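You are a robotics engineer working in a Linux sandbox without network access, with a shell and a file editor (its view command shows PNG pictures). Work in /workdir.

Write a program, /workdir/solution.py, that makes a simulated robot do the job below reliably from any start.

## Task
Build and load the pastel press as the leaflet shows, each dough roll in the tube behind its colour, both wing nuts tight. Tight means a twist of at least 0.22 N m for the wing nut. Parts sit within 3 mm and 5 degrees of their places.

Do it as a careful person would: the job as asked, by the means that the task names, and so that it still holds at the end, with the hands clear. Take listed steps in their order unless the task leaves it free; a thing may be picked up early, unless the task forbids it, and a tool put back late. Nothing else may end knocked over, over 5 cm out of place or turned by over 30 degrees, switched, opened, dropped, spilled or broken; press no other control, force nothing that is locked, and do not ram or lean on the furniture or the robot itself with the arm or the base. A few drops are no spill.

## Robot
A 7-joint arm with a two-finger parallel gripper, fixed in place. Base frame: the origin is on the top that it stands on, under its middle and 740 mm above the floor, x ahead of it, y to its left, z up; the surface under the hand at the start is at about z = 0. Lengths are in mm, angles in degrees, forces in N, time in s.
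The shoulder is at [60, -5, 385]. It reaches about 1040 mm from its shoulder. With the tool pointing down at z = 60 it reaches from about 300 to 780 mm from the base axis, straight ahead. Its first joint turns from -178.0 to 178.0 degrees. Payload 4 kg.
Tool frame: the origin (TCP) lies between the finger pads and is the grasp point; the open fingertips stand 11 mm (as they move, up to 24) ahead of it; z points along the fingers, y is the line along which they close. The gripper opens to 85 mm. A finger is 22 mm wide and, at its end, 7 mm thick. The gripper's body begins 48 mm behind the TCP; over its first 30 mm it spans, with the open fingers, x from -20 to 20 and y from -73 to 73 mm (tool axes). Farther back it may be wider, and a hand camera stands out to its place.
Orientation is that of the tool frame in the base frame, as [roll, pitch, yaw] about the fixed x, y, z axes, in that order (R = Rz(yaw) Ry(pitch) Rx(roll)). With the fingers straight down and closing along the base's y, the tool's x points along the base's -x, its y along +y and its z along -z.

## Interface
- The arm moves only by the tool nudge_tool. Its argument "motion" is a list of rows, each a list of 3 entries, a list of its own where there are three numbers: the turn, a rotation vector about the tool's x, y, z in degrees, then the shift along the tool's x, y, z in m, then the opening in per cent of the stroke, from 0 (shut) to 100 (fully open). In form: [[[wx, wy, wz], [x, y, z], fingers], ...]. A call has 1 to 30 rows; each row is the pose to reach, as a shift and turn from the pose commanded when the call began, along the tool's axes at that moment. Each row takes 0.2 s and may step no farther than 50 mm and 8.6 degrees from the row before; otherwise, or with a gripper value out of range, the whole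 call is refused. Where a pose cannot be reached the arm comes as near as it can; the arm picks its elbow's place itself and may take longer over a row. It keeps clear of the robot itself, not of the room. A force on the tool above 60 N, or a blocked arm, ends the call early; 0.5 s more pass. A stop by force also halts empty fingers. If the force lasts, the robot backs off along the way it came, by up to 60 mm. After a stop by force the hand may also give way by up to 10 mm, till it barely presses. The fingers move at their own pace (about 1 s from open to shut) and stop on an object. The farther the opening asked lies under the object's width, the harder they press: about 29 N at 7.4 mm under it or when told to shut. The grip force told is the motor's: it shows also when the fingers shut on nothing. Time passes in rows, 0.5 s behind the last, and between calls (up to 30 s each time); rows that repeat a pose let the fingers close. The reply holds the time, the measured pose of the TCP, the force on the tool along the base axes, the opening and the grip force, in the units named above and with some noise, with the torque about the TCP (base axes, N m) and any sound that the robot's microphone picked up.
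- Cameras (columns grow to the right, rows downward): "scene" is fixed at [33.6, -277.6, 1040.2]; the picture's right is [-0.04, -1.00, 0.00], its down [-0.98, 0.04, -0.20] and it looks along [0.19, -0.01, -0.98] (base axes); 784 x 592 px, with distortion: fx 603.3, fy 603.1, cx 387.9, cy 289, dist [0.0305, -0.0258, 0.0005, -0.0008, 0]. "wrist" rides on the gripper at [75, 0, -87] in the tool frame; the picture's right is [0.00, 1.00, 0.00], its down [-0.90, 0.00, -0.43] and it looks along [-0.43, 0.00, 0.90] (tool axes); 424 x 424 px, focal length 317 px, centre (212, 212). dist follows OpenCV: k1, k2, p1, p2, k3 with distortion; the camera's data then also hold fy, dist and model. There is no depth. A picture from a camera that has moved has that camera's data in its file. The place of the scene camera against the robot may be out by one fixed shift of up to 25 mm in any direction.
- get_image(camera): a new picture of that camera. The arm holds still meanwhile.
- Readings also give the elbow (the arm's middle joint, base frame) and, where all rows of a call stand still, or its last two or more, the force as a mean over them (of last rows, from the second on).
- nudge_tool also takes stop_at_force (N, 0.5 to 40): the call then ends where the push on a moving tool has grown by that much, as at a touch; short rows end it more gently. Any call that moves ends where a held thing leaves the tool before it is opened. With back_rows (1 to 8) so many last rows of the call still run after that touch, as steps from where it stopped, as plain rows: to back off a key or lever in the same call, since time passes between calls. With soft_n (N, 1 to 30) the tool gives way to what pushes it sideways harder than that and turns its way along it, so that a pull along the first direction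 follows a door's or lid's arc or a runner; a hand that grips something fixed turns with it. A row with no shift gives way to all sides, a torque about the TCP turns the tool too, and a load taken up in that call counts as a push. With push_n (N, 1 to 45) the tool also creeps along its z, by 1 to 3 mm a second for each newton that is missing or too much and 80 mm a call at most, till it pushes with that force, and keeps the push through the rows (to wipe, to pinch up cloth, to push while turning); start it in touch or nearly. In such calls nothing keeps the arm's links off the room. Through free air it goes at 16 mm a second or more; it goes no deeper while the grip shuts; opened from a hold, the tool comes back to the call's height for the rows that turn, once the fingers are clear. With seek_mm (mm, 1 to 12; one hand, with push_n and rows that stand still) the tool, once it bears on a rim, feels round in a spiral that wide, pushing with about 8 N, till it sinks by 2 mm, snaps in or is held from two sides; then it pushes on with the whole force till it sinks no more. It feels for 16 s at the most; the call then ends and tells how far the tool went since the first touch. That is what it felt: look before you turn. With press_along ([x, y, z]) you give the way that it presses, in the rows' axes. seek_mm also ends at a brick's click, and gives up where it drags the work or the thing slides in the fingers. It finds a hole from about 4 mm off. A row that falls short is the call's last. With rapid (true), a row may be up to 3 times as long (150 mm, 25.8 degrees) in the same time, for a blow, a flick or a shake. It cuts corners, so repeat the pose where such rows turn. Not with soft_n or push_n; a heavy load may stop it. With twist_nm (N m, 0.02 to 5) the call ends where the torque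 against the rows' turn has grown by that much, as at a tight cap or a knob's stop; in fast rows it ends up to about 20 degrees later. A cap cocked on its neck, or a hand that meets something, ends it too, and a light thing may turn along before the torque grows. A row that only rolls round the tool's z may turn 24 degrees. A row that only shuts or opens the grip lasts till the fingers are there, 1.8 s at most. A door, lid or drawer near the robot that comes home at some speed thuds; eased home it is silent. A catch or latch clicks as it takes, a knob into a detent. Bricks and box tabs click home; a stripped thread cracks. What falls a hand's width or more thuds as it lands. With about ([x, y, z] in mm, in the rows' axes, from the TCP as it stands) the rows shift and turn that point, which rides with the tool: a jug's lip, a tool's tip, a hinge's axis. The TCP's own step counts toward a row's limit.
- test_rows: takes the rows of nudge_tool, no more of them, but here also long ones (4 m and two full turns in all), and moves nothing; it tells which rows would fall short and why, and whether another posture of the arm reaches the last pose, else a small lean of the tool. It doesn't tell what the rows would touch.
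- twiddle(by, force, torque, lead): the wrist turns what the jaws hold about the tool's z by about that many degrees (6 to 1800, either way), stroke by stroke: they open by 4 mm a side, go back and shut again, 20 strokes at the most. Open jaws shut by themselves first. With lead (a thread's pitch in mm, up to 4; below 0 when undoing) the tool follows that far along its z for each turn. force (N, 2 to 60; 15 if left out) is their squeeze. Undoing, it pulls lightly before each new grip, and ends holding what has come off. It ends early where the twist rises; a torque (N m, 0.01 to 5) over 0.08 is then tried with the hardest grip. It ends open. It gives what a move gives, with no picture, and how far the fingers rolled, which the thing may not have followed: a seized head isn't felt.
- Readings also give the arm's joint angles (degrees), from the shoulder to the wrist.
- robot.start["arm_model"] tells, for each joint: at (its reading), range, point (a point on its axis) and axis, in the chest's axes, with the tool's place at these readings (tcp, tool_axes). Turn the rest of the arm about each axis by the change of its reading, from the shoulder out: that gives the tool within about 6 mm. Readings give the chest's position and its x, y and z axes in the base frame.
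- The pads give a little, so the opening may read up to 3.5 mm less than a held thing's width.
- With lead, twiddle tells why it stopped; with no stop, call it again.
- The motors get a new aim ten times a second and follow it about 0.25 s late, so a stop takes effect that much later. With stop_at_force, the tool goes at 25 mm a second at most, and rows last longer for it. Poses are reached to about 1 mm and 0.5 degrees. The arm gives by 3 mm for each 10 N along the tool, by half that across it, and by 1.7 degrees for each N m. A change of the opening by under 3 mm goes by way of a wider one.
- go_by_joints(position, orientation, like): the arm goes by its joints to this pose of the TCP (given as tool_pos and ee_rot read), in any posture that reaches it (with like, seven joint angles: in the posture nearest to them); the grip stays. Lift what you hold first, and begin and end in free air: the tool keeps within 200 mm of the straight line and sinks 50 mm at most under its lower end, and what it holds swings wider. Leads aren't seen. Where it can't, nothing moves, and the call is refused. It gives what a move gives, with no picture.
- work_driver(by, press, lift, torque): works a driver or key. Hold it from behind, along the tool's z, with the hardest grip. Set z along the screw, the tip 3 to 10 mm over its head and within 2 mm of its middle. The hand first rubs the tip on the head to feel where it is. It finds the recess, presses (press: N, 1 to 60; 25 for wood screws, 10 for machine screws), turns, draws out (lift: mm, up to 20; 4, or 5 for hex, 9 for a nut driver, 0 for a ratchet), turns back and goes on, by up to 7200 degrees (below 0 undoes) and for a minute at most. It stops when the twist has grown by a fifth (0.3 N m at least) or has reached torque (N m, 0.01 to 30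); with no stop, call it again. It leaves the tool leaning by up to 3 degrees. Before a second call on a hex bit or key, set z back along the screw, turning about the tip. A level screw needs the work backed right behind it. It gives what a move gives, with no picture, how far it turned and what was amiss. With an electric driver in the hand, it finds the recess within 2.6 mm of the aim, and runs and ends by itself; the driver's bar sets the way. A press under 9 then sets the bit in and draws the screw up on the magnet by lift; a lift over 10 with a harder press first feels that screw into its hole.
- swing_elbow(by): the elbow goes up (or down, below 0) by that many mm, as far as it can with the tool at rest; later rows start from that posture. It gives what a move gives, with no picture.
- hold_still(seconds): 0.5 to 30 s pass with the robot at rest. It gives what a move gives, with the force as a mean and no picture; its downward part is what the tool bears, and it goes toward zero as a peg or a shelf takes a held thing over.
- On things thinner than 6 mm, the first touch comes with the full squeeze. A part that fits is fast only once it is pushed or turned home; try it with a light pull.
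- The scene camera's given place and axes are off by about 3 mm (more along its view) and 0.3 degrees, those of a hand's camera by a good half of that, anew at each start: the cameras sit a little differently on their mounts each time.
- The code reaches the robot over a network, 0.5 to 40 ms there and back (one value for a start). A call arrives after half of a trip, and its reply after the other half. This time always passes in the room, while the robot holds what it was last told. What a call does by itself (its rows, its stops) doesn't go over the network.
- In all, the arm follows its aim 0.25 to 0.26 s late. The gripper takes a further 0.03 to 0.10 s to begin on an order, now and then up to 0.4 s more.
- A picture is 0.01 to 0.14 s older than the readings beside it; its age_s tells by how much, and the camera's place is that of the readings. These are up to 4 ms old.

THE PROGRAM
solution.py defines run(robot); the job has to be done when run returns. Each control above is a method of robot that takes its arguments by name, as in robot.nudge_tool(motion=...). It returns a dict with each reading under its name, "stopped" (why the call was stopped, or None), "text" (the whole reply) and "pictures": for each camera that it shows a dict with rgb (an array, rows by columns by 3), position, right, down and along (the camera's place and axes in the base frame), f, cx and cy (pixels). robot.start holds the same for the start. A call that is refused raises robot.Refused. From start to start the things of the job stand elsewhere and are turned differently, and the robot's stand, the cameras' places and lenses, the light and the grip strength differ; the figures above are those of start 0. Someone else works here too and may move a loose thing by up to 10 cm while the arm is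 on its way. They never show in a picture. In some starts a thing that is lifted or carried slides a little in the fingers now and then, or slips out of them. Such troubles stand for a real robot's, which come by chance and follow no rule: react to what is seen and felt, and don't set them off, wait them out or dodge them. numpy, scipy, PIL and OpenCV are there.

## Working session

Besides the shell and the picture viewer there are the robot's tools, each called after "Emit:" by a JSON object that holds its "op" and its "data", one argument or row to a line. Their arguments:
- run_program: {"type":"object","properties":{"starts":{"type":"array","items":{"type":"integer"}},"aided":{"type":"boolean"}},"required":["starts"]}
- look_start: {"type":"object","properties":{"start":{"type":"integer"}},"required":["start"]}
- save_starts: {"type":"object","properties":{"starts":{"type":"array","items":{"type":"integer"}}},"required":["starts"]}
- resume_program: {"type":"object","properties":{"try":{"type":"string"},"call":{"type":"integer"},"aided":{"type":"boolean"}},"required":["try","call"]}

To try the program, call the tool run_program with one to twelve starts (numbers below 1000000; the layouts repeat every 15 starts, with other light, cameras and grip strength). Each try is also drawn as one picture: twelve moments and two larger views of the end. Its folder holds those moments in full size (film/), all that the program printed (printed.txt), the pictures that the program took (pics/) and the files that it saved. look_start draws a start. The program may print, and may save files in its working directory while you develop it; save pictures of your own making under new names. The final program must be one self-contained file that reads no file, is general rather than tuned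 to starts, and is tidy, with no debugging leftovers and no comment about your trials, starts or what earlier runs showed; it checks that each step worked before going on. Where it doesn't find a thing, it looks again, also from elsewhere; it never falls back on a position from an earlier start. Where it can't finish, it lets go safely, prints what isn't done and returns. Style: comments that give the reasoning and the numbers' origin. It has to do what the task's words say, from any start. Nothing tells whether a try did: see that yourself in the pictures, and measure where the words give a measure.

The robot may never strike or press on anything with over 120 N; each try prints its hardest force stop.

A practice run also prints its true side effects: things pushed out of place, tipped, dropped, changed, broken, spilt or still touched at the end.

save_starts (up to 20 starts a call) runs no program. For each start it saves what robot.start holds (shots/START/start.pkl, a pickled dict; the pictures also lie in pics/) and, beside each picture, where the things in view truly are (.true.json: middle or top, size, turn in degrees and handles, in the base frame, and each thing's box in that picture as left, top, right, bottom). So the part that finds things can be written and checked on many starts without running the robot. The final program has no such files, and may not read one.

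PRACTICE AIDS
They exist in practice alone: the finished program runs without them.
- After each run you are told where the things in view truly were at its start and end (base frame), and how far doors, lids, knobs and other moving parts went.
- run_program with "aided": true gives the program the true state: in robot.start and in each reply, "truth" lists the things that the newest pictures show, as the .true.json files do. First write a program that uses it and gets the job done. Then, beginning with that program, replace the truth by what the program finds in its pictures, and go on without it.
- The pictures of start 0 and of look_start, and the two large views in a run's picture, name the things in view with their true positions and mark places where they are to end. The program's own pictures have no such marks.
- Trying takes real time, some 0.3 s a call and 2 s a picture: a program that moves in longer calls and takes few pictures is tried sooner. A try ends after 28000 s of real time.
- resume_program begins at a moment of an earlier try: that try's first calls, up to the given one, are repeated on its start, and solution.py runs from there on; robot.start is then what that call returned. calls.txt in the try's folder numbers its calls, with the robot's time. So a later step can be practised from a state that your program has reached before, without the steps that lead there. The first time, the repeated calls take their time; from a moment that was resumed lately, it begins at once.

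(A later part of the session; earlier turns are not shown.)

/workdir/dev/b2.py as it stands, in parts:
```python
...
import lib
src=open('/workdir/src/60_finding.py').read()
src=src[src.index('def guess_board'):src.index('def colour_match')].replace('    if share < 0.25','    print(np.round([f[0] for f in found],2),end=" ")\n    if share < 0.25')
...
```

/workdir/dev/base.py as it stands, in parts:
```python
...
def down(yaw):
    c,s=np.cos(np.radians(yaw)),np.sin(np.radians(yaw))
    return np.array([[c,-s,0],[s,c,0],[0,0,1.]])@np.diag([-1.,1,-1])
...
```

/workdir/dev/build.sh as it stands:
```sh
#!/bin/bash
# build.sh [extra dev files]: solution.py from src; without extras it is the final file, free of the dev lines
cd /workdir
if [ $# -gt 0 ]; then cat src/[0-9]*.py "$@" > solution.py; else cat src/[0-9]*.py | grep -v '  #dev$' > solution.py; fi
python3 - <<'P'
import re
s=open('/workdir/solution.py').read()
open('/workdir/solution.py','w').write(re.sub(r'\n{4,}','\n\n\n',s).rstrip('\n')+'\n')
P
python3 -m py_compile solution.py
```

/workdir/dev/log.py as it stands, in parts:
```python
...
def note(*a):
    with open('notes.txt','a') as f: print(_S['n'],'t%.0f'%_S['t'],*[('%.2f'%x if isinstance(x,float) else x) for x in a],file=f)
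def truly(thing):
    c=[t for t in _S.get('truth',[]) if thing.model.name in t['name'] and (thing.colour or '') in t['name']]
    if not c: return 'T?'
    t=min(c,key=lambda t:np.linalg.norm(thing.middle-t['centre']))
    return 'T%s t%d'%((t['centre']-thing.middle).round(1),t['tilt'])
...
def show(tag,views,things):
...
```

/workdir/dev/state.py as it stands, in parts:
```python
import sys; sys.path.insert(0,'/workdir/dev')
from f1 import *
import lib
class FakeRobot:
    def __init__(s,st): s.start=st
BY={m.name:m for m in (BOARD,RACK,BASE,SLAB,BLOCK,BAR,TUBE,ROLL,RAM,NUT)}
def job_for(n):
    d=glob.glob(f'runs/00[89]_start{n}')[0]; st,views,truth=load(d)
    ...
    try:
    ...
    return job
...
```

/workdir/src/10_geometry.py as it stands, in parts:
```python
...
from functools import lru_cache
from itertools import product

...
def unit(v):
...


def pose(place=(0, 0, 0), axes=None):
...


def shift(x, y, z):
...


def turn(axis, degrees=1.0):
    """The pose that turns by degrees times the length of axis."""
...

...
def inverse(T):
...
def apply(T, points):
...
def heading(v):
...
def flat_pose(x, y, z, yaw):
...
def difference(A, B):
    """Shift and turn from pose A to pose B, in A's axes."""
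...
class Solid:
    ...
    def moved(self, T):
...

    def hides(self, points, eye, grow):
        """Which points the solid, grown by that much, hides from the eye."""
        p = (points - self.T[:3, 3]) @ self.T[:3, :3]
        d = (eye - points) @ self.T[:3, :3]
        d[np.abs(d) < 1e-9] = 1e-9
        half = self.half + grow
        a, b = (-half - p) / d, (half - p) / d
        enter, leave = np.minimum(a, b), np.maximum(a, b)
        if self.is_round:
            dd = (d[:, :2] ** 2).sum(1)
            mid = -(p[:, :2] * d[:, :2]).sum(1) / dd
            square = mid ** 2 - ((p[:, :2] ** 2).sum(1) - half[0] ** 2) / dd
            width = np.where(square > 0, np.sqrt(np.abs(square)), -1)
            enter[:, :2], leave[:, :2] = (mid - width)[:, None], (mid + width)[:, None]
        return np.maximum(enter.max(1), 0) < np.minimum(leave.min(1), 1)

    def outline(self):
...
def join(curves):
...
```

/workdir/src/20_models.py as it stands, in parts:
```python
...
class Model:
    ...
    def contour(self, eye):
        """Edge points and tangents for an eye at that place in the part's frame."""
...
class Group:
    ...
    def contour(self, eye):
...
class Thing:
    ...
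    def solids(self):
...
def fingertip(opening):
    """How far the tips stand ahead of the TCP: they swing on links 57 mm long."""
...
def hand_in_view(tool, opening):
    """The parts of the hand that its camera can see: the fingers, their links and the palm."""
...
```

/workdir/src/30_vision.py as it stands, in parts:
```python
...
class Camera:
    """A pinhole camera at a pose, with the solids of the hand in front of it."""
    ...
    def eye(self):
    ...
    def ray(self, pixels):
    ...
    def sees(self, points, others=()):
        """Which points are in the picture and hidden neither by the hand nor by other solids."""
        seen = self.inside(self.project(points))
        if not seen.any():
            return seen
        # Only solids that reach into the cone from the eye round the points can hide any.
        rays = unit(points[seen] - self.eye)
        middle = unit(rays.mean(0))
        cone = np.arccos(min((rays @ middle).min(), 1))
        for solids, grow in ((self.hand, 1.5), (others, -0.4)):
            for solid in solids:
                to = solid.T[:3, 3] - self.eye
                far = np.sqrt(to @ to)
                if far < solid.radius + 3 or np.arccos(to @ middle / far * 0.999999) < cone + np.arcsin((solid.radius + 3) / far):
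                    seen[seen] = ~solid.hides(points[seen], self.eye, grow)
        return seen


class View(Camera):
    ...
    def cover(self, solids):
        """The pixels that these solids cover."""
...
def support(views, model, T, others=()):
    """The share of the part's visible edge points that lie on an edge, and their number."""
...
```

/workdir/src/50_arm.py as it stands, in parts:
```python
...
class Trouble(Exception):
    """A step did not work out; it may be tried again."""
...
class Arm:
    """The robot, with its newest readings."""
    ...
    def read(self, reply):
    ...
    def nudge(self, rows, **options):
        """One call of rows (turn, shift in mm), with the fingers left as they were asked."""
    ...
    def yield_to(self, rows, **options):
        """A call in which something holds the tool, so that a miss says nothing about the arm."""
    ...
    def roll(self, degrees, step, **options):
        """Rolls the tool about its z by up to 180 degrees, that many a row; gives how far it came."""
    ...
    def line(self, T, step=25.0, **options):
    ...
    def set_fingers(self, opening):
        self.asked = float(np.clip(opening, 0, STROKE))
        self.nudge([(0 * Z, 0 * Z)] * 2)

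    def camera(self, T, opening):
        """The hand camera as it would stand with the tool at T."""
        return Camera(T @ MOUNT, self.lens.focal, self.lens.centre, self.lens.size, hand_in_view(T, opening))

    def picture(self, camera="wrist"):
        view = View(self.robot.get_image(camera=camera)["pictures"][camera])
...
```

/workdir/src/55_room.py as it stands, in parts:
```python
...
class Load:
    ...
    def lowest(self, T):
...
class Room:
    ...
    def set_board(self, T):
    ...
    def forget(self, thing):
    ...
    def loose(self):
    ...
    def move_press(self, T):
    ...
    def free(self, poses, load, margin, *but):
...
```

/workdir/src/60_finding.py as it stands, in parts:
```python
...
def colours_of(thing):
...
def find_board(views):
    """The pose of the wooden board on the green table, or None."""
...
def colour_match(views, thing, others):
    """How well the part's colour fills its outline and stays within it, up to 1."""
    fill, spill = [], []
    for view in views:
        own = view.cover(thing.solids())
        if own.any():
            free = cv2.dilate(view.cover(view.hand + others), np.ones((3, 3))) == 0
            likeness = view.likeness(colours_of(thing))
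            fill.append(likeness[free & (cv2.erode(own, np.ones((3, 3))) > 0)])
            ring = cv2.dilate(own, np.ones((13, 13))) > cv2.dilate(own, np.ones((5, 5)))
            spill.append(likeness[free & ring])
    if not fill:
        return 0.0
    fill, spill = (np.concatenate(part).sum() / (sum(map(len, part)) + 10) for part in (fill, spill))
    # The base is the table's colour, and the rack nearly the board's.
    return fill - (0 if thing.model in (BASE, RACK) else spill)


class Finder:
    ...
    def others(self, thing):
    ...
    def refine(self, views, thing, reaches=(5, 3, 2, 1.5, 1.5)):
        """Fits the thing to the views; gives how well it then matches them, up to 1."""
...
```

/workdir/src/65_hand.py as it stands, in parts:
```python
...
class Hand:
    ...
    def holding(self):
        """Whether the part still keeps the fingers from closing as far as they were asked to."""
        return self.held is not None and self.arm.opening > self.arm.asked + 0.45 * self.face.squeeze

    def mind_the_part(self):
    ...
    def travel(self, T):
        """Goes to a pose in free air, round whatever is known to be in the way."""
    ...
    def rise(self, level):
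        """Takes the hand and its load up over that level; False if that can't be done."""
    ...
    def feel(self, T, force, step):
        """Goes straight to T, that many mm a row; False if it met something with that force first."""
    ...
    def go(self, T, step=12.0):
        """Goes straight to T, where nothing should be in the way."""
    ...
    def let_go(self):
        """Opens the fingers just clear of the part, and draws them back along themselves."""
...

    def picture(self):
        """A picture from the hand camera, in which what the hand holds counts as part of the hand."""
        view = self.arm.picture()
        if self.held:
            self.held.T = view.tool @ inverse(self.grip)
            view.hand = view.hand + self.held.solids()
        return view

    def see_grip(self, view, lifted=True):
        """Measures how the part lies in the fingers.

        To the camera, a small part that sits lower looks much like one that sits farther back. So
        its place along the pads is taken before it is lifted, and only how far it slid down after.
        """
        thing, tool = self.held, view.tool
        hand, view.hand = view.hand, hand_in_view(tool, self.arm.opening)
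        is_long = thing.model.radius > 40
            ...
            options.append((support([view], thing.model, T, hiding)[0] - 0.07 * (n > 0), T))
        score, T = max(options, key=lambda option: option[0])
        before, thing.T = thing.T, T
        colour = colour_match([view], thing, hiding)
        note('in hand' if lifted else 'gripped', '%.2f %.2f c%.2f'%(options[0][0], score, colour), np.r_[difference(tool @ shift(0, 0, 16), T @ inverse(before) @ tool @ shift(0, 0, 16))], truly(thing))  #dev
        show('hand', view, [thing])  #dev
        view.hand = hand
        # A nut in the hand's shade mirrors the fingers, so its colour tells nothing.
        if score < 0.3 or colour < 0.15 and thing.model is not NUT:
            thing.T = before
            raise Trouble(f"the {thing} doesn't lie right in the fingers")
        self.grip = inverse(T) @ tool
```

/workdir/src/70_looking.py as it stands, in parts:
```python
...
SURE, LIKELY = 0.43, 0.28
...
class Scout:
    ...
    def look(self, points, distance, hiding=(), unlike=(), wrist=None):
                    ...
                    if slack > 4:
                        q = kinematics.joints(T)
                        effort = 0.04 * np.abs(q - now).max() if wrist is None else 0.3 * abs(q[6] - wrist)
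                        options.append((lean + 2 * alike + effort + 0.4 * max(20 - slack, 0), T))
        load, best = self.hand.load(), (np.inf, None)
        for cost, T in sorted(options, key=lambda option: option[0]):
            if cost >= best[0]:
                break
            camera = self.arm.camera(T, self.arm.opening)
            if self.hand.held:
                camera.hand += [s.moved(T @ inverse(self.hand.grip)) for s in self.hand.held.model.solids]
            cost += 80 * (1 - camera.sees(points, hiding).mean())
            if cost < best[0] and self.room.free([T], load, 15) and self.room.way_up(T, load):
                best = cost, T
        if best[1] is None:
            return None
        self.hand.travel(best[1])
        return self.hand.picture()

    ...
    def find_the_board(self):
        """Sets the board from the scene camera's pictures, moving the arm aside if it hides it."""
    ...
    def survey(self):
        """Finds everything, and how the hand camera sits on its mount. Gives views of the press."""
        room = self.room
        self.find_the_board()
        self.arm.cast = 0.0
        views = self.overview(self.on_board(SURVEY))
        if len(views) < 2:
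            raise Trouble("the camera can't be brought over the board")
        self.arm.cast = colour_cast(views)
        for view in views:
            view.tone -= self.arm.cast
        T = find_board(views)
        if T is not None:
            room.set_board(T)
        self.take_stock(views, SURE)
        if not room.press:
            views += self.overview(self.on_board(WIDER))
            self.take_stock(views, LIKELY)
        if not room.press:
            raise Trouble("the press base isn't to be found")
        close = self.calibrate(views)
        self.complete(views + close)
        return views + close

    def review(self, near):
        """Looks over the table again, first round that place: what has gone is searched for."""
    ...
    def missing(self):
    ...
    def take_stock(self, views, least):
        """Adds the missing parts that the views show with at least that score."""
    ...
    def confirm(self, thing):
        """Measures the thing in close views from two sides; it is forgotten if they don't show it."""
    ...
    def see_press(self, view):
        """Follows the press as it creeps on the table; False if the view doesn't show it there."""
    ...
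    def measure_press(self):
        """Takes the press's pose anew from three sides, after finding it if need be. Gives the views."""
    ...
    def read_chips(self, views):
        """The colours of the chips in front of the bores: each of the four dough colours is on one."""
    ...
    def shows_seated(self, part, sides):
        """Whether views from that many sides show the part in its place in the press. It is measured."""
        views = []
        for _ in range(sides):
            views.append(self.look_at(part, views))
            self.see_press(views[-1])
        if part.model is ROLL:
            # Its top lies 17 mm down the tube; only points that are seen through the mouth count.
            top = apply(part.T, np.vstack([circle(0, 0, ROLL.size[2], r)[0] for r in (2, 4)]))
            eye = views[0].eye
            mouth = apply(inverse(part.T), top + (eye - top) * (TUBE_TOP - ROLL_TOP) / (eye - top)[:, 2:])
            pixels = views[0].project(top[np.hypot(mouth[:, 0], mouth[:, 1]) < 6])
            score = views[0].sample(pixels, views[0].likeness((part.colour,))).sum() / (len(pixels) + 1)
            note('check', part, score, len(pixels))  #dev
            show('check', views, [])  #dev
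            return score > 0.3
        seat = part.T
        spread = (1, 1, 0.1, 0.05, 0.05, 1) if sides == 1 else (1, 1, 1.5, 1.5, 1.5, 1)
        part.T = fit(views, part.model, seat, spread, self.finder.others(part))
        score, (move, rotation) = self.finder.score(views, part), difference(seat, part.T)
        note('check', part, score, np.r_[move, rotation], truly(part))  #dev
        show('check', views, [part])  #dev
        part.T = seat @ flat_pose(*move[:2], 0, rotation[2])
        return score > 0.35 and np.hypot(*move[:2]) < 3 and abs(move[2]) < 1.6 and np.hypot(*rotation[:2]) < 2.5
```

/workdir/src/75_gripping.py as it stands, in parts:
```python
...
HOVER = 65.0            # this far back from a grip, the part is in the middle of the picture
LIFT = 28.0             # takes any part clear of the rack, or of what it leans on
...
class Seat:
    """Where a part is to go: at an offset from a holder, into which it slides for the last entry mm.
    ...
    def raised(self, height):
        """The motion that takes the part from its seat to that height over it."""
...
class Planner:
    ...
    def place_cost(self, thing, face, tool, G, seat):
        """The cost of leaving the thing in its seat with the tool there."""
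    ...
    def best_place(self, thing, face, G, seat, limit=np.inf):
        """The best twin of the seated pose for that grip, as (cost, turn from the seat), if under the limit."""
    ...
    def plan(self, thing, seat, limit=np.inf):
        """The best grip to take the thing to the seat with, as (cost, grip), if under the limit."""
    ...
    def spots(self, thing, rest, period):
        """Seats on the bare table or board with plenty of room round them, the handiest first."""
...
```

```bash
cd /workdir && mkdir -p old && mv src/80_job.py old/80_job_draft.py && cat > src/80_handling.py <<'E'


# ---------------------------------------------------------------------------
# Handling: taking a part up, and leaving it on the table or in the press.
# ---------------------------------------------------------------------------

# Where a part is aimed at each attempt, in mm from its seat: a hole takes it from about 1.3 mm off.
ATTEMPTS = ((0, 0), (0, 0), (1.5, 0), (-1.5, 0), (0, 1.5), (0, -1.5))
SEATED = 2.2            # by touch a part's height is known this well; the lowest rim is 4 mm high


def apart(A, B):
    """How far two poses differ at most, in mm or degrees."""
    return np.abs(np.r_[difference(A, B)]).max()


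class Handler:
    def __init__(self, scout, planner):
        self.scout, self.planner, self.finder = scout, planner, scout.finder
        self.hand, self.arm, self.room = scout.hand, scout.arm, scout.room

    def pick(self, thing, grip):
        """Takes the thing up. False if a last look shows it elsewhere, so that the grip has to be chosen anew."""
        arm, hand, face = self.arm, self.hand, grip.face
        thing.T = grip.T
        hover = grip.T @ grip.G @ shift(0, 0, -HOVER)
        arm.set_fingers(grip.opening)
        hand.travel(hover)
        view = hand.picture()
        score = self.finder.refine([view], thing, (7, 5, 3, 2, 1.5, 1.5))
        note('hover', thing, score, np.r_[difference(grip.T, thing.T)], truly(thing))  #dev
        show('hover', view, [thing])  #dev
        if score < SURE:
            thing.T = grip.T
            self.scout.confirm(thing)
        tool = thing.T @ grip.G
        if apart(tool, grip.T @ grip.G) > 2.5:
            return False
        if score < SURE:
            hand.travel(hover)
        self.planner.failed.append(tool)        # till it has worked
        hand.go(tool @ shift(0, 0, -45))
        if not (hand.feel(tool @ shift(0, 0, -4), 5, 5) and hand.feel(tool, 5, 2)):
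            raise Trouble(f"the hand met something on its way to the {thing}")
        # Closing centres the part between the pads and turns it flat against them; other misses stay.
        (x, _, z), (_, tilt, _) = difference(tool, arm.T)
        arm.set_fingers(face.width - face.squeeze)
        note('closed', arm.opening, arm.force, np.r_[difference(tool, arm.T)])  #dev
        hand.held, hand.grip, hand.face = thing, grip.G @ shift(x, 0, z) @ turn(Y, tilt), face
        try:
            if not hand.holding() or arm.opening > face.width + 3:
                raise Trouble(f"the fingers didn't close on the {thing}")
            hand.see_grip(hand.picture(), lifted=False)
        except Trouble:
            hand.let_go()
            raise
        # The heaviest part weighs 8 N.
        if not hand.feel(shift(0, 0, LIFT) @ arm.aim, 25, 5):
            hand.let_go()
            raise Trouble(f"the {thing} is caught on something")
        note('lifted', arm.opening, arm.force, arm.torque)  #dev
        self.planner.failed.pop()
        return True

    def set_down(self, stop, twin):
        """Leaves the held part at a stop on the table, by touch."""
        hand, thing = self.hand, self.hand.held
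        hand.travel(stop.raised(LIFT) @ stop.T @ twin @ hand.grip)
        hand.see_grip(hand.picture(), needed=False)
        home = stop.T @ twin @ hand.grip
        if hand.feel(stop.raised(8) @ home, 2.5, 3):
            hand.feel(stop.raised(-6) @ home, 2.5, 1)
        note('set down', np.r_[difference(home, self.arm.T)], self.arm.force)  #dev
        thing.T = stop.T @ twin
        hand.let_go()

    def put_aside(self):
        """Sets the held part down wherever and however that is easiest."""
        hand, thing = self.hand, self.hand.held
        self.planner.memory, best = {}, (np.inf, None, None)
        for stance in STANCES[thing.model]:
            for stop in islice(self.planner.spots(thing, *stance), 12):
                cost, twin = self.planner.best_place(thing, hand.face, hand.grip, stop, best[0])
                if twin is not None:
                    best = cost, stop, twin
        if best[1] is None:
            raise Trouble(f"there is no place to set the {thing} down")
        self.set_down(*best[1:])

    def vantage(self, over):
        """The pose near that one from which the camera sees most of the press past the held part."""
        hand, base = self.hand, self.room.press[0]
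        ahead, aside = unit(over[:3, 0] * (1, 1, 0)), unit(over[:3, 1] * (1, 1, 0))
        steps = [(x, y) for x in (0, 30) for y in (-55, 55)] if hand.held.model.radius > 40 else []
        load, best = hand.load(), (-1, over)
        for T in [over] + [pose(x * ahead + y * aside + 15 * Z) @ over for x, y in steps]:
            if self.room.free([T], load, 10):
                camera = hand.camera(T)
                points = apply(base.T, BASE.contour(apply(inverse(base.T), camera.eye))[0])
                best = max(best, (camera.sees(points, self.room.solids(hand.held)).sum(), T), key=lambda entry: entry[0])
        return best[1]

    def aim(self, seat, twin):
        """Measures the held part and its seat in one picture, so that the camera's errors cancel."""
        hand, holder, thing = self.hand, seat.holder, self.hand.held
        before = hand.grip
        for is_last in (False, True):
            hand.travel(self.vantage(seat.raised(seat.entry + LIFT) @ seat.T @ twin @ hand.grip))
            view = hand.picture()
            hand.see_grip(view)
            if self.scout.see_press(view) or is_last:
                break
            self.scout.measure_press()
        if holder.model is not BASE:
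            # The block has half a millimetre of play on the studs, and a tube as much in the block.
            T = fit([view], holder.model, holder.T, (0.4, 0.4, 0.05, 0.03, 0.03, 0.2),
                    self.room.solids(holder, thing), (2, 1.5, 1.5))
            note('holder', np.r_[difference(holder.T, T)])  #dev
            holder.T = T
        show('aim', view, self.room.press)  #dev
        tool = seat.T @ twin @ hand.grip
        if apart(before, hand.grip) > 3 and self.planner.place_cost(thing, hand.face, tool, hand.grip, seat) == np.inf:
            raise Trouble(f"the {thing} has turned in the fingers")

    def height(self, seat, home):
        """How far the held part is over its seat, if it is seated with the tool at home."""
        return (self.arm.T - home)[:3, 3] @ seat.holder.T[:3, 2]

    def descend(self, seat, home, stages):
        """Goes down by stages (height, force, mm a row); False if the part met something."""
        return all(self.hand.feel(seat.raised(height) @ home, force, step)
                   for height, force, step in stages if height < self.height(seat, home) - 0.5)

    def lower(self, seat, home):
        """Lets the held part down into its seat by touch. False if it is stopped short of it."""
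        arm, thing, up = self.arm, self.hand.held, seat.holder.T[:3, 2]
        # Slowly past the rim, faster along the way in, and slowly to the floor.
        stages = [(seat.entry + 3, 4, 3), (seat.entry - 5, 3, 1), (max(seat.drop, 4), 5, 3), (seat.drop or -6, 4, 1)]
        self.hand.go(seat.raised(seat.entry + 15) @ home)
        untouched = self.descend(seat, home, stages)
        # A roll is too soft to be rubbed round a rim.
        if not untouched and self.height(seat, home) > seat.drop + SEATED and thing.model is not ROLL:
            note('blocked', self.height(seat, home), arm.force)  #dev
            arm.yield_to([(0 * Z, 0 * Z)] * 3, push_n=8, seek_mm=3, press_along=list(-up @ arm.T[:3, :3]))
            self.hand.mind_the_part()
            height = self.height(seat, home)
            note('seek', height, arm.stopped, np.r_[difference(seat.raised(height) @ home, arm.T)])  #dev
            if SEATED < height < seat.entry - 2:
                home = pose(arm.T[:3, 3] - height * up, home[:3, :3])
                untouched = self.descend(seat, home, stages)
        note('down', self.height(seat, home), untouched, arm.force, np.r_[difference(home, arm.T)][:2])  #dev
        if untouched and not seat.drop:
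            self.hand.go(seat.raised(seat.entry + LIFT) @ home)
            raise Trouble(f"there is nothing under the {thing}")
        return self.height(seat, home) < seat.drop + SEATED

    def insert(self, seat, twin, enter):
        """Brings the held part into its seat by the motion enter, measuring anew after each miss."""
        hand, thing = self.hand, self.hand.held
        for attempt, (x, y) in enumerate(ATTEMPTS):
            if attempt == 1:
                self.scout.measure_press()
            self.aim(seat, twin)
            if enter(seat, seat.T @ shift(x, y, 0) @ twin @ hand.grip):
                return hand.let_go()
            hand.go(seat.raised(seat.entry + LIFT - self.height(seat, seat.T @ twin @ hand.grip)) @ self.arm.aim, 6)
        raise Trouble(f"the {thing} doesn't go in")
E
cat > src/85_nuts.py <<'E'


# ---------------------------------------------------------------------------
# The wing nuts: started by the hub, then turned by the wings' tips.
# ---------------------------------------------------------------------------

CAUGHT = 3.0            # how far a nut is on its stud once the thread holds it
TIGHT = 0.33            # N m: half as much again as is asked, as the readings scatter by 0.03
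ROUND_WINGS = 58.0      # an opening at which the fingers pass the wings' tips, 48 mm apart


class Screwer:
    def __init__(self, handler):
        self.handler, self.scout = handler, handler.scout
        self.hand, self.arm, self.room = handler.hand, handler.arm, handler.room

    def centred(self, T):
        """The tool's pose rolled so that the last joint is in the middle of its range."""
        joints = self.room.kinematics.joints(T)
        return T if joints is None else T @ turn(Z, joints[6])

    def face(self, seat):
        """Turns a nut's seat so that the hand can go half a turn either way from it."""
        upright = turn(Y, 180)
        seat.offset = inverse(seat.holder.T) @ self.centred(seat.T @ upright) @ upright

    def thread(self, seat, home):
        """Turns the held nut onto its stud. True if the thread then holds it against a light pull."""
        arm, hand, handler = self.arm, self.hand, self.handler
        # A good turn passes the thread's start wherever that is. It begins half a turn back.
        hand.go(seat.raised(seat.entry + 20) @ home)
        arm.roll(-170, 22)
        home = seat.T @ turn(Z, 190) @ inverse(seat.T) @ home
        hand.go(seat.raised(seat.entry + 15) @ home)
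        rolled = -190
        if not handler.descend(seat, home, [(seat.entry + 3, 3, 3), (-4, 3, 1)]):
            note('on stud', handler.height(seat, home), arm.force, arm.joints)  #dev
            for _ in range(3):
                rolled += arm.roll(130, 13, push_n=4, twist_nm=0.15)
                note('threading', rolled, handler.height(seat, home), arm.force, arm.torque, arm.joints, arm.stopped)  #dev
                hand.mind_the_part()
            # The push has left the arm's order 1.5 mm too deep; that is taken back before the pull.
            arm.yield_to([(0 * Z, -1.5 * Z)] * 3)
            arm.yield_to([(0 * Z, -0.5 * k * Z) for k in range(1, 13)], stop_at_force=5)
            note('pulled', handler.height(seat, home), arm.force, arm.stopped)  #dev
            hand.mind_the_part()
            if arm.stopped and arm.force[2] < -2:
                seat.offset = inverse(seat.holder.T) @ seat.T @ turn(Z, -rolled)
                return True
        hand.go(seat.raised(seat.entry + 20 - handler.height(seat, home)) @ arm.aim, 5)
        for _ in range(2):
            arm.roll(-rolled / 2, 22)
        return False

    def screw(self, nut, degrees, step, twist):
        """Turns a nut that far, step degrees a row, or till it takes that twist. Gives how far it turned."""
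        arm, hand, room, base = self.arm, self.hand, self.room, self.room.press[0]
        # The fingertips stay 6 mm over the bar, and so beside the wings all the way down.
        x, y, _ = apply(inverse(base.T), nut.T[:3, 3])
        place = shift(x, y, BAR_TOP + 6 + fingertip(NUT.size[0])) @ turn(Y, 180)
        place = inverse(base.T) @ self.centred(base.T @ place)
        arm.set_fingers(ROUND_WINGS)
        hand.travel(base.T @ place @ shift(0, 0, -HOVER))
        if not self.scout.see_press(hand.picture()):
            self.scout.measure_press()
            hand.travel(base.T @ place @ shift(0, 0, -HOVER))
        if not hand.feel(base.T @ place, 5, 5):
            raise Trouble("the hand met something on its way to a wing nut")
        stroke, rolled, turned = min(28 * step, 180), 0, 0
        while turned < degrees - 5:
            # The pads close along the tool's y. Strokes lie about the middle of the wrist's range.
            wings = heading((inverse(base.T @ place) @ nut.T)[:3, 0]) - 90
            first = -90 - stroke / 2
            rolled += arm.roll((wings - first) % 180 + first - rolled, 22)
            hand.go(base.T @ place @ turn(Z, rolled))
            arm.set_fingers(28)
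            closed, width = arm.T, arm.opening
            came = arm.roll(min(stroke, degrees - turned), step, twist_nm=twist)
            is_tight, rolled, turned = arm.stopped is not None, rolled + came, turned + came
            note('stroke', came, width, arm.opening, arm.force, arm.torque[2], arm.joints[[2, 6]], (arm.T - closed)[:3, 3], arm.stopped and arm.stopped[:50])  #dev
            if came > 150 and arm.opening > 40:
                # Half a turn carries the gripped tool to the stud's other side: the stud is midway.
                miss = (arm.T + closed)[:3, 3] / 2 - (base.T @ place)[:3, 3]
                room.move_press(pose(0.7 * miss * (1, 1, 0)) @ base.T)
            # Pads that miss the tips shut to 28 mm and drive the wings with their edges, 46 degrees on.
            ahead = 90 + (0 if arm.opening > 40 else 46)
            height = apply(inverse(base.T), nut.T[:3, 3])[2] - PITCH * came / 360
            nut.T = base.T @ flat_pose(x, y, height, heading((place @ turn(Z, rolled + ahead))[:3, 0]))
            arm.set_fingers(ROUND_WINGS)
            if is_tight:
                break
        arm.roll(-rolled, 22)
        hand.go(base.T @ place @ shift(0, 0, -45))
        return turned if is_tight else np.inf

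    def to_go(self, nut):
        """How many degrees the nut has to turn till it meets the bar."""
        return 360 * (apply(inverse(self.room.press[0].T), nut.T[:3, 3])[2] - BAR_TOP) / PITCH

    def tighten(self, nuts):
        """Runs both nuts down to just over the bar, then tightens them in turn.

        The bar lies on the rams, between the studs: one nut tightened alone would tip it.
        """
        for nut in nuts:
            if self.to_go(nut) > 300:
                self.screw(nut, self.to_go(nut) - 270, 15, 0.12)
        still = 0
        for nut in nuts * 12:
            # Slow rows stop within a few degrees of the twist.
            turned = self.screw(nut, 168, 3, TIGHT)
            note('tighten', turned, self.to_go(nut), truly(nut))  #dev
            still = still + 1 if turned < 12 else 0
            if still == len(nuts):
                return
        raise Trouble("the wing nuts don't get tight")
E
cat > src/90_job.py <<'E'


# ---------------------------------------------------------------------------
# The job: the leaflet's steps, and setting things right after a mishap.
# ---------------------------------------------------------------------------

MISHAPS_IN_A_ROW, MISHAPS_IN_ALL = 7, 30


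class Job:
    def __init__(self, robot):
        self.arm = Arm(robot)
        self.room = Room(self.arm.kinematics)
        self.hand = Hand(self.arm, self.room)
        self.scout = Scout(self.hand)
        self.planner = Planner(self.arm, self.room)
        self.handler = Handler(self.scout, self.planner)
        self.screwer = Screwer(self.handler)
        self.steps = []         # the seats of each of the leaflet's steps
        self.tight = False
        self.mishaps = 0

    def read_the_leaflet(self):
        """Finds everything and lays out the steps; the base's chips tell where each roll goes."""
        colours = self.scout.read_chips(self.scout.survey())
        base = self.room.press[0]
        slab = Seat(base, shift(0, 0, PLATE_TOP), SLAB, entry=4)
        block = Seat(base, shift(0, 0, SLAB_TOP), BLOCK, entry=STUD_TOP - SLAB_TOP)
        tubes = [Seat(block.part, shift(x, 0, 0), TUBE, entry=BLOCK_TOP - SLAB_TOP) for x in BORES]
        # The fingers can't follow a roll into its tube, so it slides the last 33 mm by itself.
        rolls = [Seat(tube.part, np.eye(4), ROLL, entry=TUBE_TOP - SLAB_TOP, drop=33, colour=colour)
                 for tube, colour in zip(tubes, colours)]
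        rams = [Seat(tube.part, shift(0, 0, ROLL_TOP - SLAB_TOP), RAM, entry=TUBE_TOP - ROLL_TOP) for tube in tubes]
        bar = Seat(base, shift(0, 0, RAM_TOP), BAR, entry=STUD_TOP - RAM_TOP)
        nuts = [Seat(base, shift(x, 0, STUD_TOP - CAUGHT), NUT, entry=CAUGHT) for x in STUDS]
        self.steps = [[slab], [block], tubes, rolls, rams, [bar], nuts]

    def pending(self):
        """The empty seats of the first step that isn't done."""
        empty = ([seat for seat in step if seat.part not in self.room.press] for step in self.steps)
        return next(filter(None, empty), [])

    def choose(self):
        """A loose part and its seat, the handiest first: taking it may make room for the others."""
        pairs = []
        for thing in self.room.loose():
            seats = [s for s in self.pending() if (s.part.model, s.part.colour) == (thing.model, thing.colour)]
            if seats and thing.model is NUT:
                self.screwer.face(seats[0])
            pairs += [(thing, seat) for seat in seats[:1]]
        if not pairs:
            raise Trouble(f"no {self.pending()[0].part} is to be found")
        self.planner.memory = {}
        for thing, seat in sorted(pairs, key=lambda pair: self.planner.plan(*pair)[0]):
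            if self.planner.choose(thing, seat)[1]:
                return thing, seat
        raise Trouble(f"the {thing} can't be gripped where it is")

    def put_one_in(self):
        """Puts a part into one of the pending seats, changing the grip on the way if need be."""
        handler = self.handler
        thing, seat = self.choose()
        for _ in range(10):
            cost, grip, stop = self.planner.choose(thing, seat)
            note('--', thing, cost, stop is seat, grip and grip.G[:3, 2:].T)  #dev
            if grip is None:
                break
            twin = self.planner.best_place(thing, grip.face, grip.G, stop)[1]
            if not handler.pick(thing, grip):
                continue
            if stop is not seat:
                handler.set_down(stop, twin)
                continue
            handler.insert(seat, twin, self.screwer.thread if thing.model is NUT else handler.lower)
            self.room.forget(thing)
            if not (self.take_over(seat, 1) or self.take_over(seat, 2)):
                raise Trouble(f"the {thing} doesn't sit in its place")
            return
        raise Trouble(f"the {thing} can't be gripped where it is")

    def take_over(self, seat, sides):
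        """Counts the seat's part as in the press if views from that many sides show it there."""
        seat.part.T = seat.T
        is_seated = self.scout.shows_seated(seat.part, sides)
        if is_seated:
            self.room.add(seat.part)
            self.room.press.append(seat.part)
        return is_seated

    def tighten(self):
        self.screwer.tighten([seat.part for seat in self.steps[-1]])
        self.tight = True

    def free_the_hand(self):
        """Sets down what the hand still holds, and takes it out from among the parts."""
        arm, hand = self.arm, self.hand
        if hand.holding():
            self.handler.put_aside()
        elif hand.held:
            self.room.forget(hand.held)
            hand.held = None
        if hand.load().lowest(arm.T) < SAFE_LEVEL:
            arm.line(arm.aim @ shift(0, 0, -45), 12)

    def recover(self):
        """After a mishap nothing is taken on trust: the table is looked over again."""
        near = self.arm.T[:3, 3]
        self.free_the_hand()
        if self.steps:
            # A part that slipped out over its seat may have fallen into it.
            for seat in self.pending():
                if (seat.part.model, seat.part.colour) in self.scout.missing():
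                    self.take_over(seat, 2)
            self.scout.review(near)

    def persist(self, action):
        """Repeats the action till it works."""
        for attempt in range(MISHAPS_IN_A_ROW + 1):
            try:
                if attempt:
                    self.recover()
                return action()
            except Trouble as trouble:
                note('TROUBLE', trouble)  #dev
                print(f"{trouble}")
                self.mishaps += 1
                if attempt == MISHAPS_IN_A_ROW or self.mishaps > MISHAPS_IN_ALL:
                    raise

    def do(self):
        self.persist(self.read_the_leaflet)
        while self.pending():
            self.persist(lambda: self.pending() and self.put_one_in())
        self.persist(self.tighten)

    def stand_clear(self):
        """Leaves nothing in the hand, and the hand over everything."""
        try:
            self.free_the_hand()
        except Trouble:
            # With no free place to be reached, the part is let down where it is.
            self.arm.line(shift(0, 0, -self.hand.load().lowest(self.arm.T)) @ self.arm.aim, 4, stop_at_force=4)
            self.arm.set_fingers(self.arm.opening + 9)
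            self.hand.held = None
        self.hand.rise(SAFE_LEVEL + 40)

    def undone(self):
        parts = [str(seat.part) for step in self.steps for seat in step if seat.part not in self.room.press]
        return ", ".join((parts if self.steps else ["all parts"]) + ["tightening the wing nuts"] * (not self.tight))


def run(robot):
    job = Job(robot)
    try:
        job.do()
    except Trouble:
        pass        # it has been printed, and what is left is told below
    finally:
        job.stand_clear()
        print(f"Not done: {job.undone()}." if job.undone() else "The press is built and loaded, both wing nuts tight.")
E
python3 - <<'P'
import re
def sub(f,a,b,n=1):
    s=open(f).read(); assert a in s,(f,a); open(f,'w').write(s.replace(a,b,n))
sub('src/10_geometry.py','from itertools import product','from itertools import islice, product')
sub('src/50_arm.py','''        self.asked = float(np.clip(opening, 0, STROKE))
        self.nudge([(0 * Z, 0 * Z)] * 2)
''','''        opens, self.asked = opening > self.opening, float(np.clip(opening, 0, STROKE))
        self.nudge([(0 * Z, 0 * Z)] * 2)
        if opens:
            self.aim = pose(self.T[:3, 3], self.aim[:3, :3])     # the tool is free now
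''')
sub('src/50_arm.py','''    def camera(self, T, opening):
        """The hand camera as it would stand with the tool at T."""
        return Camera(T @ MOUNT, self.lens.focal, self.lens.centre, self.lens.size, hand_in_view(T, opening))

''','')
sub('src/65_hand.py','''    def picture(self):
''','''    def camera(self, T):
        """The hand camera as it would stand with the tool at T."""
        lens, hiding = self.arm.lens, hand_in_view(T, self.arm.opening)
        if self.held:
            hiding += [s.moved(T @ inverse(self.grip)) for s in self.held.model.solids]
        return Camera(T @ MOUNT, lens.focal, lens.centre, lens.size, hiding)

    def picture(self):
''')
sub('src/65_hand.py','def see_grip(self, view, lifted=True):','def see_grip(self, view, lifted=True, needed=True):')
sub('src/65_hand.py','''        if score < 0.3 or colour < 0.15 and thing.model is not NUT:
            thing.T = before
            raise Trouble(f"the {thing} doesn't lie right in the fingers")
        self.grip = inverse(T) @ tool''','''        if score > 0.3 and (colour > 0.15 or thing.model is NUT):
            self.grip = inverse(T) @ tool
            return
        thing.T = before
        if needed:
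            raise Trouble(f"the {thing} doesn't lie right in the fingers")
''')
sub('src/70_looking.py','''            camera = self.arm.camera(T, self.arm.opening)
            if self.hand.held:
                camera.hand += [s.moved(T @ inverse(self.hand.grip)) for s in self.hand.held.model.solids]
            cost += 80 * (1 - camera.sees(points, hiding).mean())
''','''            cost += 80 * (1 - self.hand.camera(T).sees(points, hiding).mean())
''')
sub('src/70_looking.py','''        room = self.room
        self.find_the_board()
''','''        room = self.room
        for thing in room.things:
            room.forget(thing)
        self.find_the_board()
''')
sub('src/70_looking.py','''        seat = part.T
        spread''','''        seat = part.T
        if part.model is NUT:
            # It may have lagged behind the fingers that turned it.
            seat = max((seat @ turn(Z, lag) for lag in range(-42, 43, 6)),
                       key=lambda T: support(views, NUT, T, self.finder.others(part))[0])
        spread''')
P
grep -n "arm.camera\|self.camera" src/*; tail -c 100 src/70_looking.py | xxd | tail -1; tail -c 20 src/75_gripping.py | xxd; cat dev/p4.py | head -30
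```

```text
import sys; sys.path.insert(0,'/workdir/dev')
from state import *
exec(open('dev/p3.py').read().split('for a in sys')[0].split('from collections')[1].split('\n',1)[1])
from collections import Counter
for n in range(15,30):
    job=job_for(n); room=job.room; pl=job.planner; base=room.press[0]; sh=room.kinematics.shoulder
    thing=next(t for t in room.things if t.model is SLAB); seat=Seat(base,shift(0,0,PLATE_TOP),4); face=FACES[SLAB][0]
    v=base.T[:3,3]-sh; C=Counter(); near={}
    for c,G in pl.grips(SLAB,face,(seat.T,),False):
        for T in twins(SLAB,seat.T):
            tool=T@G
            if pl.strain(tool)==np.inf: C['reach']+=1; continue
            d=[seat.raised(h)@tool for h in np.linspace(0,32,6)]; r=[tool@shift(0,0,-b) for b in (0,10,24,45)]
            if min(room.kinematics.slack(P) for P in d+r)<=0: C['reach2']+=1; continue
            g=nearest(room,d,Load(50),thing)
            if g[0]>=0.8: g=nearest(room,r,Load(59),thing)
            if g[0]<0.8: C[g[1]]+=1
            elif pl.place_cost(thing,face,tool,G,seat)==np.inf: C['up']+=1
            else: C['ok']+=1; near.setdefault('ok',[]).append((round(c),round(pl.strain(tool)),round(angle_between(tool[:3,2],-Z))))
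    print(n,'r %.0f'%np.hypot(*v[:2]),'axis vs radial %.0f'%((heading(base.T[:3,0])-heading(v)+90)%180-90),'studs r',[round(np.hypot(*(apply(base.T,(x,0,0))-sh)[:2])) for x in STUDS],dict(C),sorted(near.get('ok',[]),key=lambda e:e[0]+e[1])[:2])
print(room.kinematics.hand,room.kinematics.upper_arm,room.kinematics.forearm,room.kinematics.sideways,sh)bash: xxd: command not found
bash: xxd: command not found
```

```bash
cd /workdir && python3 - <<'P'
def sub(f,a,b,n=1):
    s=open(f).read(); assert a in s,(f,a); open(f,'w').write(s.replace(a,b,n))
sub('src/10_geometry.py','''    def hides(self, points, eye, grow):
        """Which points the solid, grown by that much, hides from the eye."""
''','''    def crossing(self, points, eye, grow=0.0):
        """Where the lines from the points (0) to the eye (1) leave the solid, grown by that much; 0 if they miss it."""
''')
sub('src/10_geometry.py','''        return np.maximum(enter.max(1), 0) < np.minimum(leave.min(1), 1)
''','''        leave = np.minimum(leave.min(1), 1)
        return leave * (np.maximum(enter.max(1), 0) < leave)
''')
sub('src/30_vision.py','seen[seen] = ~solid.hides(points[seen], self.eye, grow)','seen[seen] = solid.crossing(points[seen], self.eye, grow) == 0')
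sub('src/60_finding.py','''            free = cv2.dilate(view.cover(view.hand + others), np.ones((3, 3))) == 0
            likeness = view.likeness(colours_of(thing))
            fill.append(likeness[free & (cv2.erode(own, np.ones((3, 3))) > 0)])
            ring = cv2.dilate(own, np.ones((13, 13))) > cv2.dilate(own, np.ones((5, 5)))
            spill.append(likeness[free & ring])
''','''            likeness = view.likeness(colours_of(thing))
            pixels = np.argwhere(cv2.erode(own, np.ones((3, 3))))
            pixels = pixels[::len(pixels) // 600 + 1]
            far = view.eye + 2000 * view.ray(pixels[:, ::-1])
            front = np.max([solid.crossing(far, view.eye) for solid in thing.solids()], 0)
            fill.append(likeness[tuple(pixels[view.sees(far + front[:, None] * (view.eye - far), others)].T)])
            ring = cv2.dilate(own, np.ones((13, 13))) > cv2.dilate(own, np.ones((5, 5)))
            spill.append(likeness[ring & (cv2.dilate(view.cover(view.hand + others), np.ones((3, 3))) == 0)])
''')
sub('src/65_hand.py','''        return self.held is not None and self.arm.opening > self.arm.asked + 0.45 * self.face.squeeze
''','''        return (self.held is not None and "left the tool" not in (self.arm.stopped or "")
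                and self.arm.opening > self.arm.asked + 0.45 * self.face.squeeze)
''')
sub('src/80_handling.py','''        """Lets the held part down into its seat by touch. False if it is stopped short of it."""''','''        """Lets the held part down into its seat by touch and leaves it there; False if it is stopped short."""''')
sub('src/80_handling.py','''        if untouched and not seat.drop:
            self.hand.go(seat.raised(seat.entry + LIFT) @ home)
            raise Trouble(f"there is nothing under the {thing}")
        return self.height(seat, home) < seat.drop + SEATED
''','''        if -6 < self.height(seat, home) - seat.drop < SEATED and (seat.drop or not untouched):
            self.hand.let_go()
            return True
        self.hand.go(seat.raised(seat.entry + LIFT - self.height(seat, home)) @ arm.aim, 6)
        if untouched:
            raise Trouble(f"there is nothing under the {thing}")
        return False
''')
sub('src/80_handling.py','''                return hand.let_go()
            hand.go(seat.raised(seat.entry + LIFT - self.height(seat, seat.T @ twin @ hand.grip)) @ self.arm.aim, 6)
''','''                return
''')
sub('src/80_handling.py','if -6 < self.height(seat, home) - seat.drop < SEATED and (seat.drop or not untouched):','if self.height(seat, home) < seat.drop + SEATED and (seat.drop or not untouched):')
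s=open('src/85_nuts.py').read()
a=s.index('    def thread('); b=s.index('    def to_go(')
s=s[:a]+'''    def roll_to(self, angle):
        """Rolls the tool freely to that angle from the middle of the wrist's range."""
        calls = int(abs(angle - self.rolled) / 180 + 0.99)
        for left in range(calls, 0, -1):
            self.rolled += self.arm.roll((angle - self.rolled) / left, 22)

    def resists_pull(self):
        arm = self.arm
        # Pushing has left the arm's order 1.5 mm too deep; that is taken back first.
        arm.yield_to([(0 * Z, -1.5 * Z)] * 3)
        arm.yield_to([(0 * Z, -0.5 * k * Z) for k in range(1, 13)], stop_at_force=5)
        note('pulled', arm.force, arm.stopped and arm.stopped[:40])  #dev
        self.hand.mind_the_part()
        return arm.stopped is not None and arm.force[2] < -2

    def thread(self, seat, home):
        """Turns the held nut onto its stud and leaves it there; False if the thread doesn't take it."""
        arm, hand, handler = self.arm, self.hand, self.handler
        # A good turn passes the thread's start wherever that is. It begins half a turn back.
        hand.go(seat.raised(seat.entry + 20) @ home)
        self.rolled, caught = 0, False
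        self.roll_to(-190)
        home = seat.T @ turn(Z, 190) @ inverse(seat.T) @ home
        hand.go(seat.raised(seat.entry + 15) @ home)
        if not handler.descend(seat, home, [(seat.entry + 3, 3, 3), (-4, 3, 1)]):
            note('on stud', handler.height(seat, home), arm.force, arm.joints)  #dev
            for _ in range(3):
                self.rolled += arm.roll(130, 13, push_n=4, twist_nm=0.15)
                note('threading', self.rolled, handler.height(seat, home), arm.force, arm.torque, arm.joints, arm.stopped and arm.stopped[:40])  #dev
                hand.mind_the_part()
                if arm.stopped:
                    self.roll_to(-190)      # it runs hard, so it sits askew and is undone again
                    break
            else:
                caught = self.resists_pull()
        if caught:
            seat.offset = seat.offset @ turn(Z, -self.rolled)
            hand.let_go()
        else:
            hand.feel(seat.raised(seat.entry + LIFT - handler.height(seat, home)) @ arm.aim, 8, 3)
        self.roll_to(0)
        return caught

    def come_round(self, nut):
        """Brings the open fingers down round a nut. Gives the tool's pose in the base's frame."""
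        hand, base = self.hand, self.room.press[0]
        # The fingertips stay 6 mm over the bar, and so beside the wings all the way down.
        x, y, _ = apply(inverse(base.T), nut.T[:3, 3])
        place = base.T @ shift(x, y, BAR_TOP + 6 + fingertip(NUT.size[0])) @ turn(Y, 180)
        place = inverse(base.T) @ self.centred(place)
        self.arm.set_fingers(ROUND_WINGS)
        hand.travel(base.T @ place @ shift(0, 0, -HOVER))
        if not self.scout.see_press(hand.picture()):
            self.scout.measure_press()
            hand.travel(base.T @ place @ shift(0, 0, -HOVER))
        if not hand.feel(base.T @ place, 5, 5):
            raise Trouble("the hand met something on its way to a wing nut")
        self.rolled = 0
        return place

    def stroke(self, nut, place, degrees, step, twist):
        """Turns the nut by its wing tips, step degrees a row. Gives how far, and whether it took that twist."""
        arm, base = self.arm, self.room.press[0]
        # The pads close along the tool's y. The stroke lies about the middle of the wrist's range.
        wings, first = heading((inverse(base.T @ place) @ nut.T)[:3, 0]) - 90, -90 - degrees / 2
        self.roll_to((wings - first) % 180 + first)
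        self.hand.go(base.T @ place @ turn(Z, self.rolled))
        arm.set_fingers(28)
        closed, width = arm.T, arm.opening
        turned = arm.roll(degrees, step, twist_nm=twist)
        note('stroke', turned, width, arm.opening, arm.force, arm.torque[2], arm.joints[[2, 6]], (arm.T - closed)[:3, 3], arm.stopped and arm.stopped[:40])  #dev
        self.rolled += turned
        took_twist, by_tips = "torque" in (arm.stopped or ""), min(width, arm.opening) > 40
        if turned > 150 and by_tips:
            # Half a turn carries the gripping tool to the stud's other side: the stud is midway.
            miss = (arm.T + closed)[:3, 3] / 2 - (base.T @ place)[:3, 3]
            self.room.move_press(pose(0.7 * miss * (1, 1, 0)) @ base.T)
        # Pads that miss the tips shut to 28 mm and drive the wings with their edges, 46 degrees on.
        wings = heading((place @ turn(Z, self.rolled + (90 if arm.opening > 40 else 136)))[:3, 0])
        nut.T = base.T @ flat_pose(*place[:2, 3], BAR_TOP + PITCH * (self.to_go(nut) - turned) / 360, wings)
        arm.set_fingers(ROUND_WINGS)
        return turned, took_twist

    def screw(self, nut, degrees, step, twist):
        """Turns a nut that far or till it takes that twist. Gives after how many degrees it did."""
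        place, left, took_twist = self.come_round(nut), degrees, False
        while left > 5 and not took_twist:
            # A call has 30 rows, two of which hold the last pose.
            turned, took_twist = self.stroke(nut, place, min(left, 28 * step, 180), step, twist)
            left -= max(turned, 1)
        self.roll_to(0)
        self.hand.go(self.room.press[0].T @ place @ shift(0, 0, -45))
        return degrees - left if took_twist else np.inf

'''+s[b:]
s=s.replace('''        self.hand, self.arm, self.room = handler.hand, handler.arm, handler.room
''','''        self.hand, self.arm, self.room = handler.hand, handler.arm, handler.room
        self.rolled = 0.0       # from the pose in which the last joint is in the middle of its range
''').replace('''"""Rolls the tool freely to that angle from the middle of the wrist's range."""
        calls''','calls')
open('src/85_nuts.py','w').write(s)
s=open('src/90_job.py').read()
a=s.index('        self.planner.memory = {}'); b=s.index('    def take_over(')
s=s[:a]+'''        self.planner.memory = {}
        for thing, seat in sorted(pairs, key=lambda pair: self.planner.plan(*pair)[0]):
            cost, grip, stop = self.planner.choose(thing, seat)
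            note('--', thing, cost, stop is seat, grip and grip.G[:3, 2:].T)  #dev
            if grip:
                return thing, grip, stop
        raise Trouble(f"the {thing} can't be gripped where it is")

    def put_one_in(self):
        """Puts a part into one of the pending seats, changing the grip on the way if need be."""
        handler = self.handler
        for _ in range(12):
            thing, grip, seat = self.choose()
            twin = self.planner.best_place(thing, grip.face, grip.G, seat)[1]
            if not handler.pick(thing, grip):
                continue
            if seat.part is None:
                handler.set_down(seat, twin)
                continue
            handler.insert(seat, twin, self.screwer.thread if thing.model is NUT else handler.lower)
            self.room.forget(thing)
            if not (self.take_over(seat, 1) or self.take_over(seat, 2)):
                raise Trouble(f"the {thing} doesn't sit in its place")
            return
        raise Trouble(f"no good grip is to be had on the {thing}")

'''+s[b:]
s=s.replace('"""A loose part and its seat, the handiest first: taking it may make room for the others."""','"""The handiest of the parts that are due, its grip, and its seat or a stop on the way there."""')
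open('src/90_job.py','w').write(s)
P
for f in src/*.py; do tail -c1 $f | od -c | head -1; done | sort | uniq -c; grep -n "hides" src/*; dev/build.sh dev/log.py; python3 -m pyflakes solution.py 2>&1 | head
```

```text
     14 0000000  \n
src/62_clutter.py:4:    """What else stands on the table, such as leaflets and cloths: whatever hides its green in all views."""
src/70_looking.py:67:        """Sets the board from the scene camera's pictures, moving the arm aside if it hides it."""
python3.13: No module named pyflakes
```

```bash
cd /workdir && cat > dev/f5.py <<'E'
import sys; sys.path.insert(0,'/workdir/dev')
from state import *
for n in sys.argv[1:]:
    d=glob.glob(f'runs/00[89]_start{n}')[0]; st,views,truth=load(d); t0=time.time()
    job=Job(FakeRobot(st)); room=job.room; room.set_board(find_board(views)); log=[]
    globals()['note']=lambda *a: log.append(a)
    import lib; lib.note=lambda *a: log.append(a)
    job.scout.take_stock(views,SURE); m1=[m.name for m,c in job.scout.missing()]
    job.scout.take_stock(views,LIKELY)
    bad=[]
    for t in room.things[1:]:
        e=min([np.linalg.norm(t.middle-u['centre']) for u in truth if t.model.name in u['name']]+[99])
        if e>6: bad.append((str(t),round(e)))
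    sc={}
    for a in log:
        if a[0]=='found': sc.setdefault(a[1].model.name[:4],[]).append(a[2])
    print(n,m1,[m.name for m,c in job.scout.missing()],bad,{k:float(min(v)) for k,v in sc.items()},'%.0fs'%(time.time()-t0),flush=True)
E
(python3 dev/f5.py 15 16 17 18 19 20 21 22 > /tmp/a.txt 2>&1 &) ; python3 dev/f5.py 23 24 25 26 27 28 29 > /tmp/b.txt 2>&1; sleep 20; cat /tmp/a.txt /tmp/b.txt
```

```text
15 [] [] [('rack', 99), ('wing nut', 99), ('wing nut', 99)] {'base': 0.69, 'rack': 0.8, 'bloc': 0.76, 'bar': 0.86, 'slab': 0.86, 'tube': 0.94, 'roll': 0.63, 'ram': 0.71, 'wing': 0.61} 48s
16 [] [] [('rack', 99)] {'base': 0.75, 'rack': 0.83, 'bloc': 0.6, 'bar': 0.75, 'slab': 0.78, 'tube': 0.99, 'roll': 0.88, 'ram': 0.63, 'wing': 0.62} 48s
17 [] [] [('rack', 99), ('wing nut', 99), ('wing nut', 99)] {'base': 0.72, 'rack': 0.77, 'bloc': 0.65, 'bar': 0.87, 'slab': 0.79, 'tube': 0.97, 'roll': 0.62, 'ram': 0.62, 'wing': 0.65} 47s
18 [] [] [('base', 8), ('rack', 99), ('wing nut', 99)] {'base': 0.78, 'rack': 0.83, 'bloc': 0.52, 'bar': 0.85, 'slab': 0.81, 'tube': 0.99, 'roll': 0.94, 'ram': 0.56, 'wing': 0.53} 44s
19 [] [] [('rack', 99), ('wing nut', 99), ('wing nut', 99)] {'base': 0.74, 'rack': 0.83, 'bloc': 0.68, 'bar': 0.93, 'slab': 0.88, 'tube': 0.92, 'roll': 0.6, 'ram': 0.48, 'wing': 0.66} 45s
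20 [] [] [('rack', 99), ('wing nut', 99), ('wing nut', 99)] {'base': 0.84, 'rack': 0.86, 'bloc': 0.79, 'bar': 0.9, 'slab': 0.88, 'tube': 0.96, 'roll': 0.72, 'ram': 0.72, 'wing': 0.67} 44s
21 [] [] [('rack', 99), ('wing nut', 99)] {'base': 0.81, 'rack': 0.84, 'bloc': 0.68, 'bar': 0.86, 'slab': 0.9, 'tube': 1.03, 'roll': 0.91, 'ram': 0.63, 'wing': 0.61} 45s
23 [] [] [('rack', 99)] {'base': 0.7, 'rack': 0.69, 'bloc': 0.72, 'bar': 0.82, 'slab': 0.9, 'tube': 0.85, 'roll': 0.56, 'ram': 0.47, 'wing': 0.55} 50s
24 ['ram'] [] [('rack', 99), ('wing nut', 99), ('wing nut', 99)] {'base': 0.79, 'rack': 0.86, 'bloc': 0.67, 'bar': 0.83, 'slab': 0.81, 'tube': 0.88, 'roll': 0.82, 'ram': 0.41, 'wing': 0.63} 50s
25 [] [] [('rack', 99), ('wing nut', 84)] {'base': 0.78, 'rack': 0.8, 'bloc': 0.66, 'bar': 0.88, 'slab': 0.75, 'tube': 0.91, 'roll': 0.76, 'ram': 0.61, 'wing': 0.58} 44s
26 [] [] [('rack', 99), ('wing nut', 99), ('wing nut', 99)] {'base': 0.68, 'rack': 0.8, 'bloc': 0.74, 'bar': 0.93, 'slab': 0.65, 'tube': 0.65, 'roll': 0.61, 'ram': 0.6, 'wing': 0.67} 44s
27 [] [] [('rack', 99), ('wing nut', 99), ('wing nut', 99)] {'base': 0.71, 'rack': 0.82, 'bloc': 0.74, 'bar': 0.76, 'slab': 0.86, 'tube': 0.92, 'roll': 0.74, 'ram': 0.51, 'wing': 0.62} 41s
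28 [] [] [('base', 7), ('rack', 99), ('wing nut', 99)] {'base': 0.69, 'rack': 0.79, 'bloc': 0.73, 'bar': 0.96, 'slab': 0.45, 'tube': 0.77, 'roll': 0.44, 'ram': 0.56, 'wing': 0.64} 46s
29 [] [] [('rack', 99)] {'base': 0.73, 'rack': 0.87, 'bloc': 0.55, 'bar': 0.74, 'slab': 0.65, 'tube': 0.96, 'roll': 0.66, 'ram': 0.66, 'wing': 0.63} 45s
```

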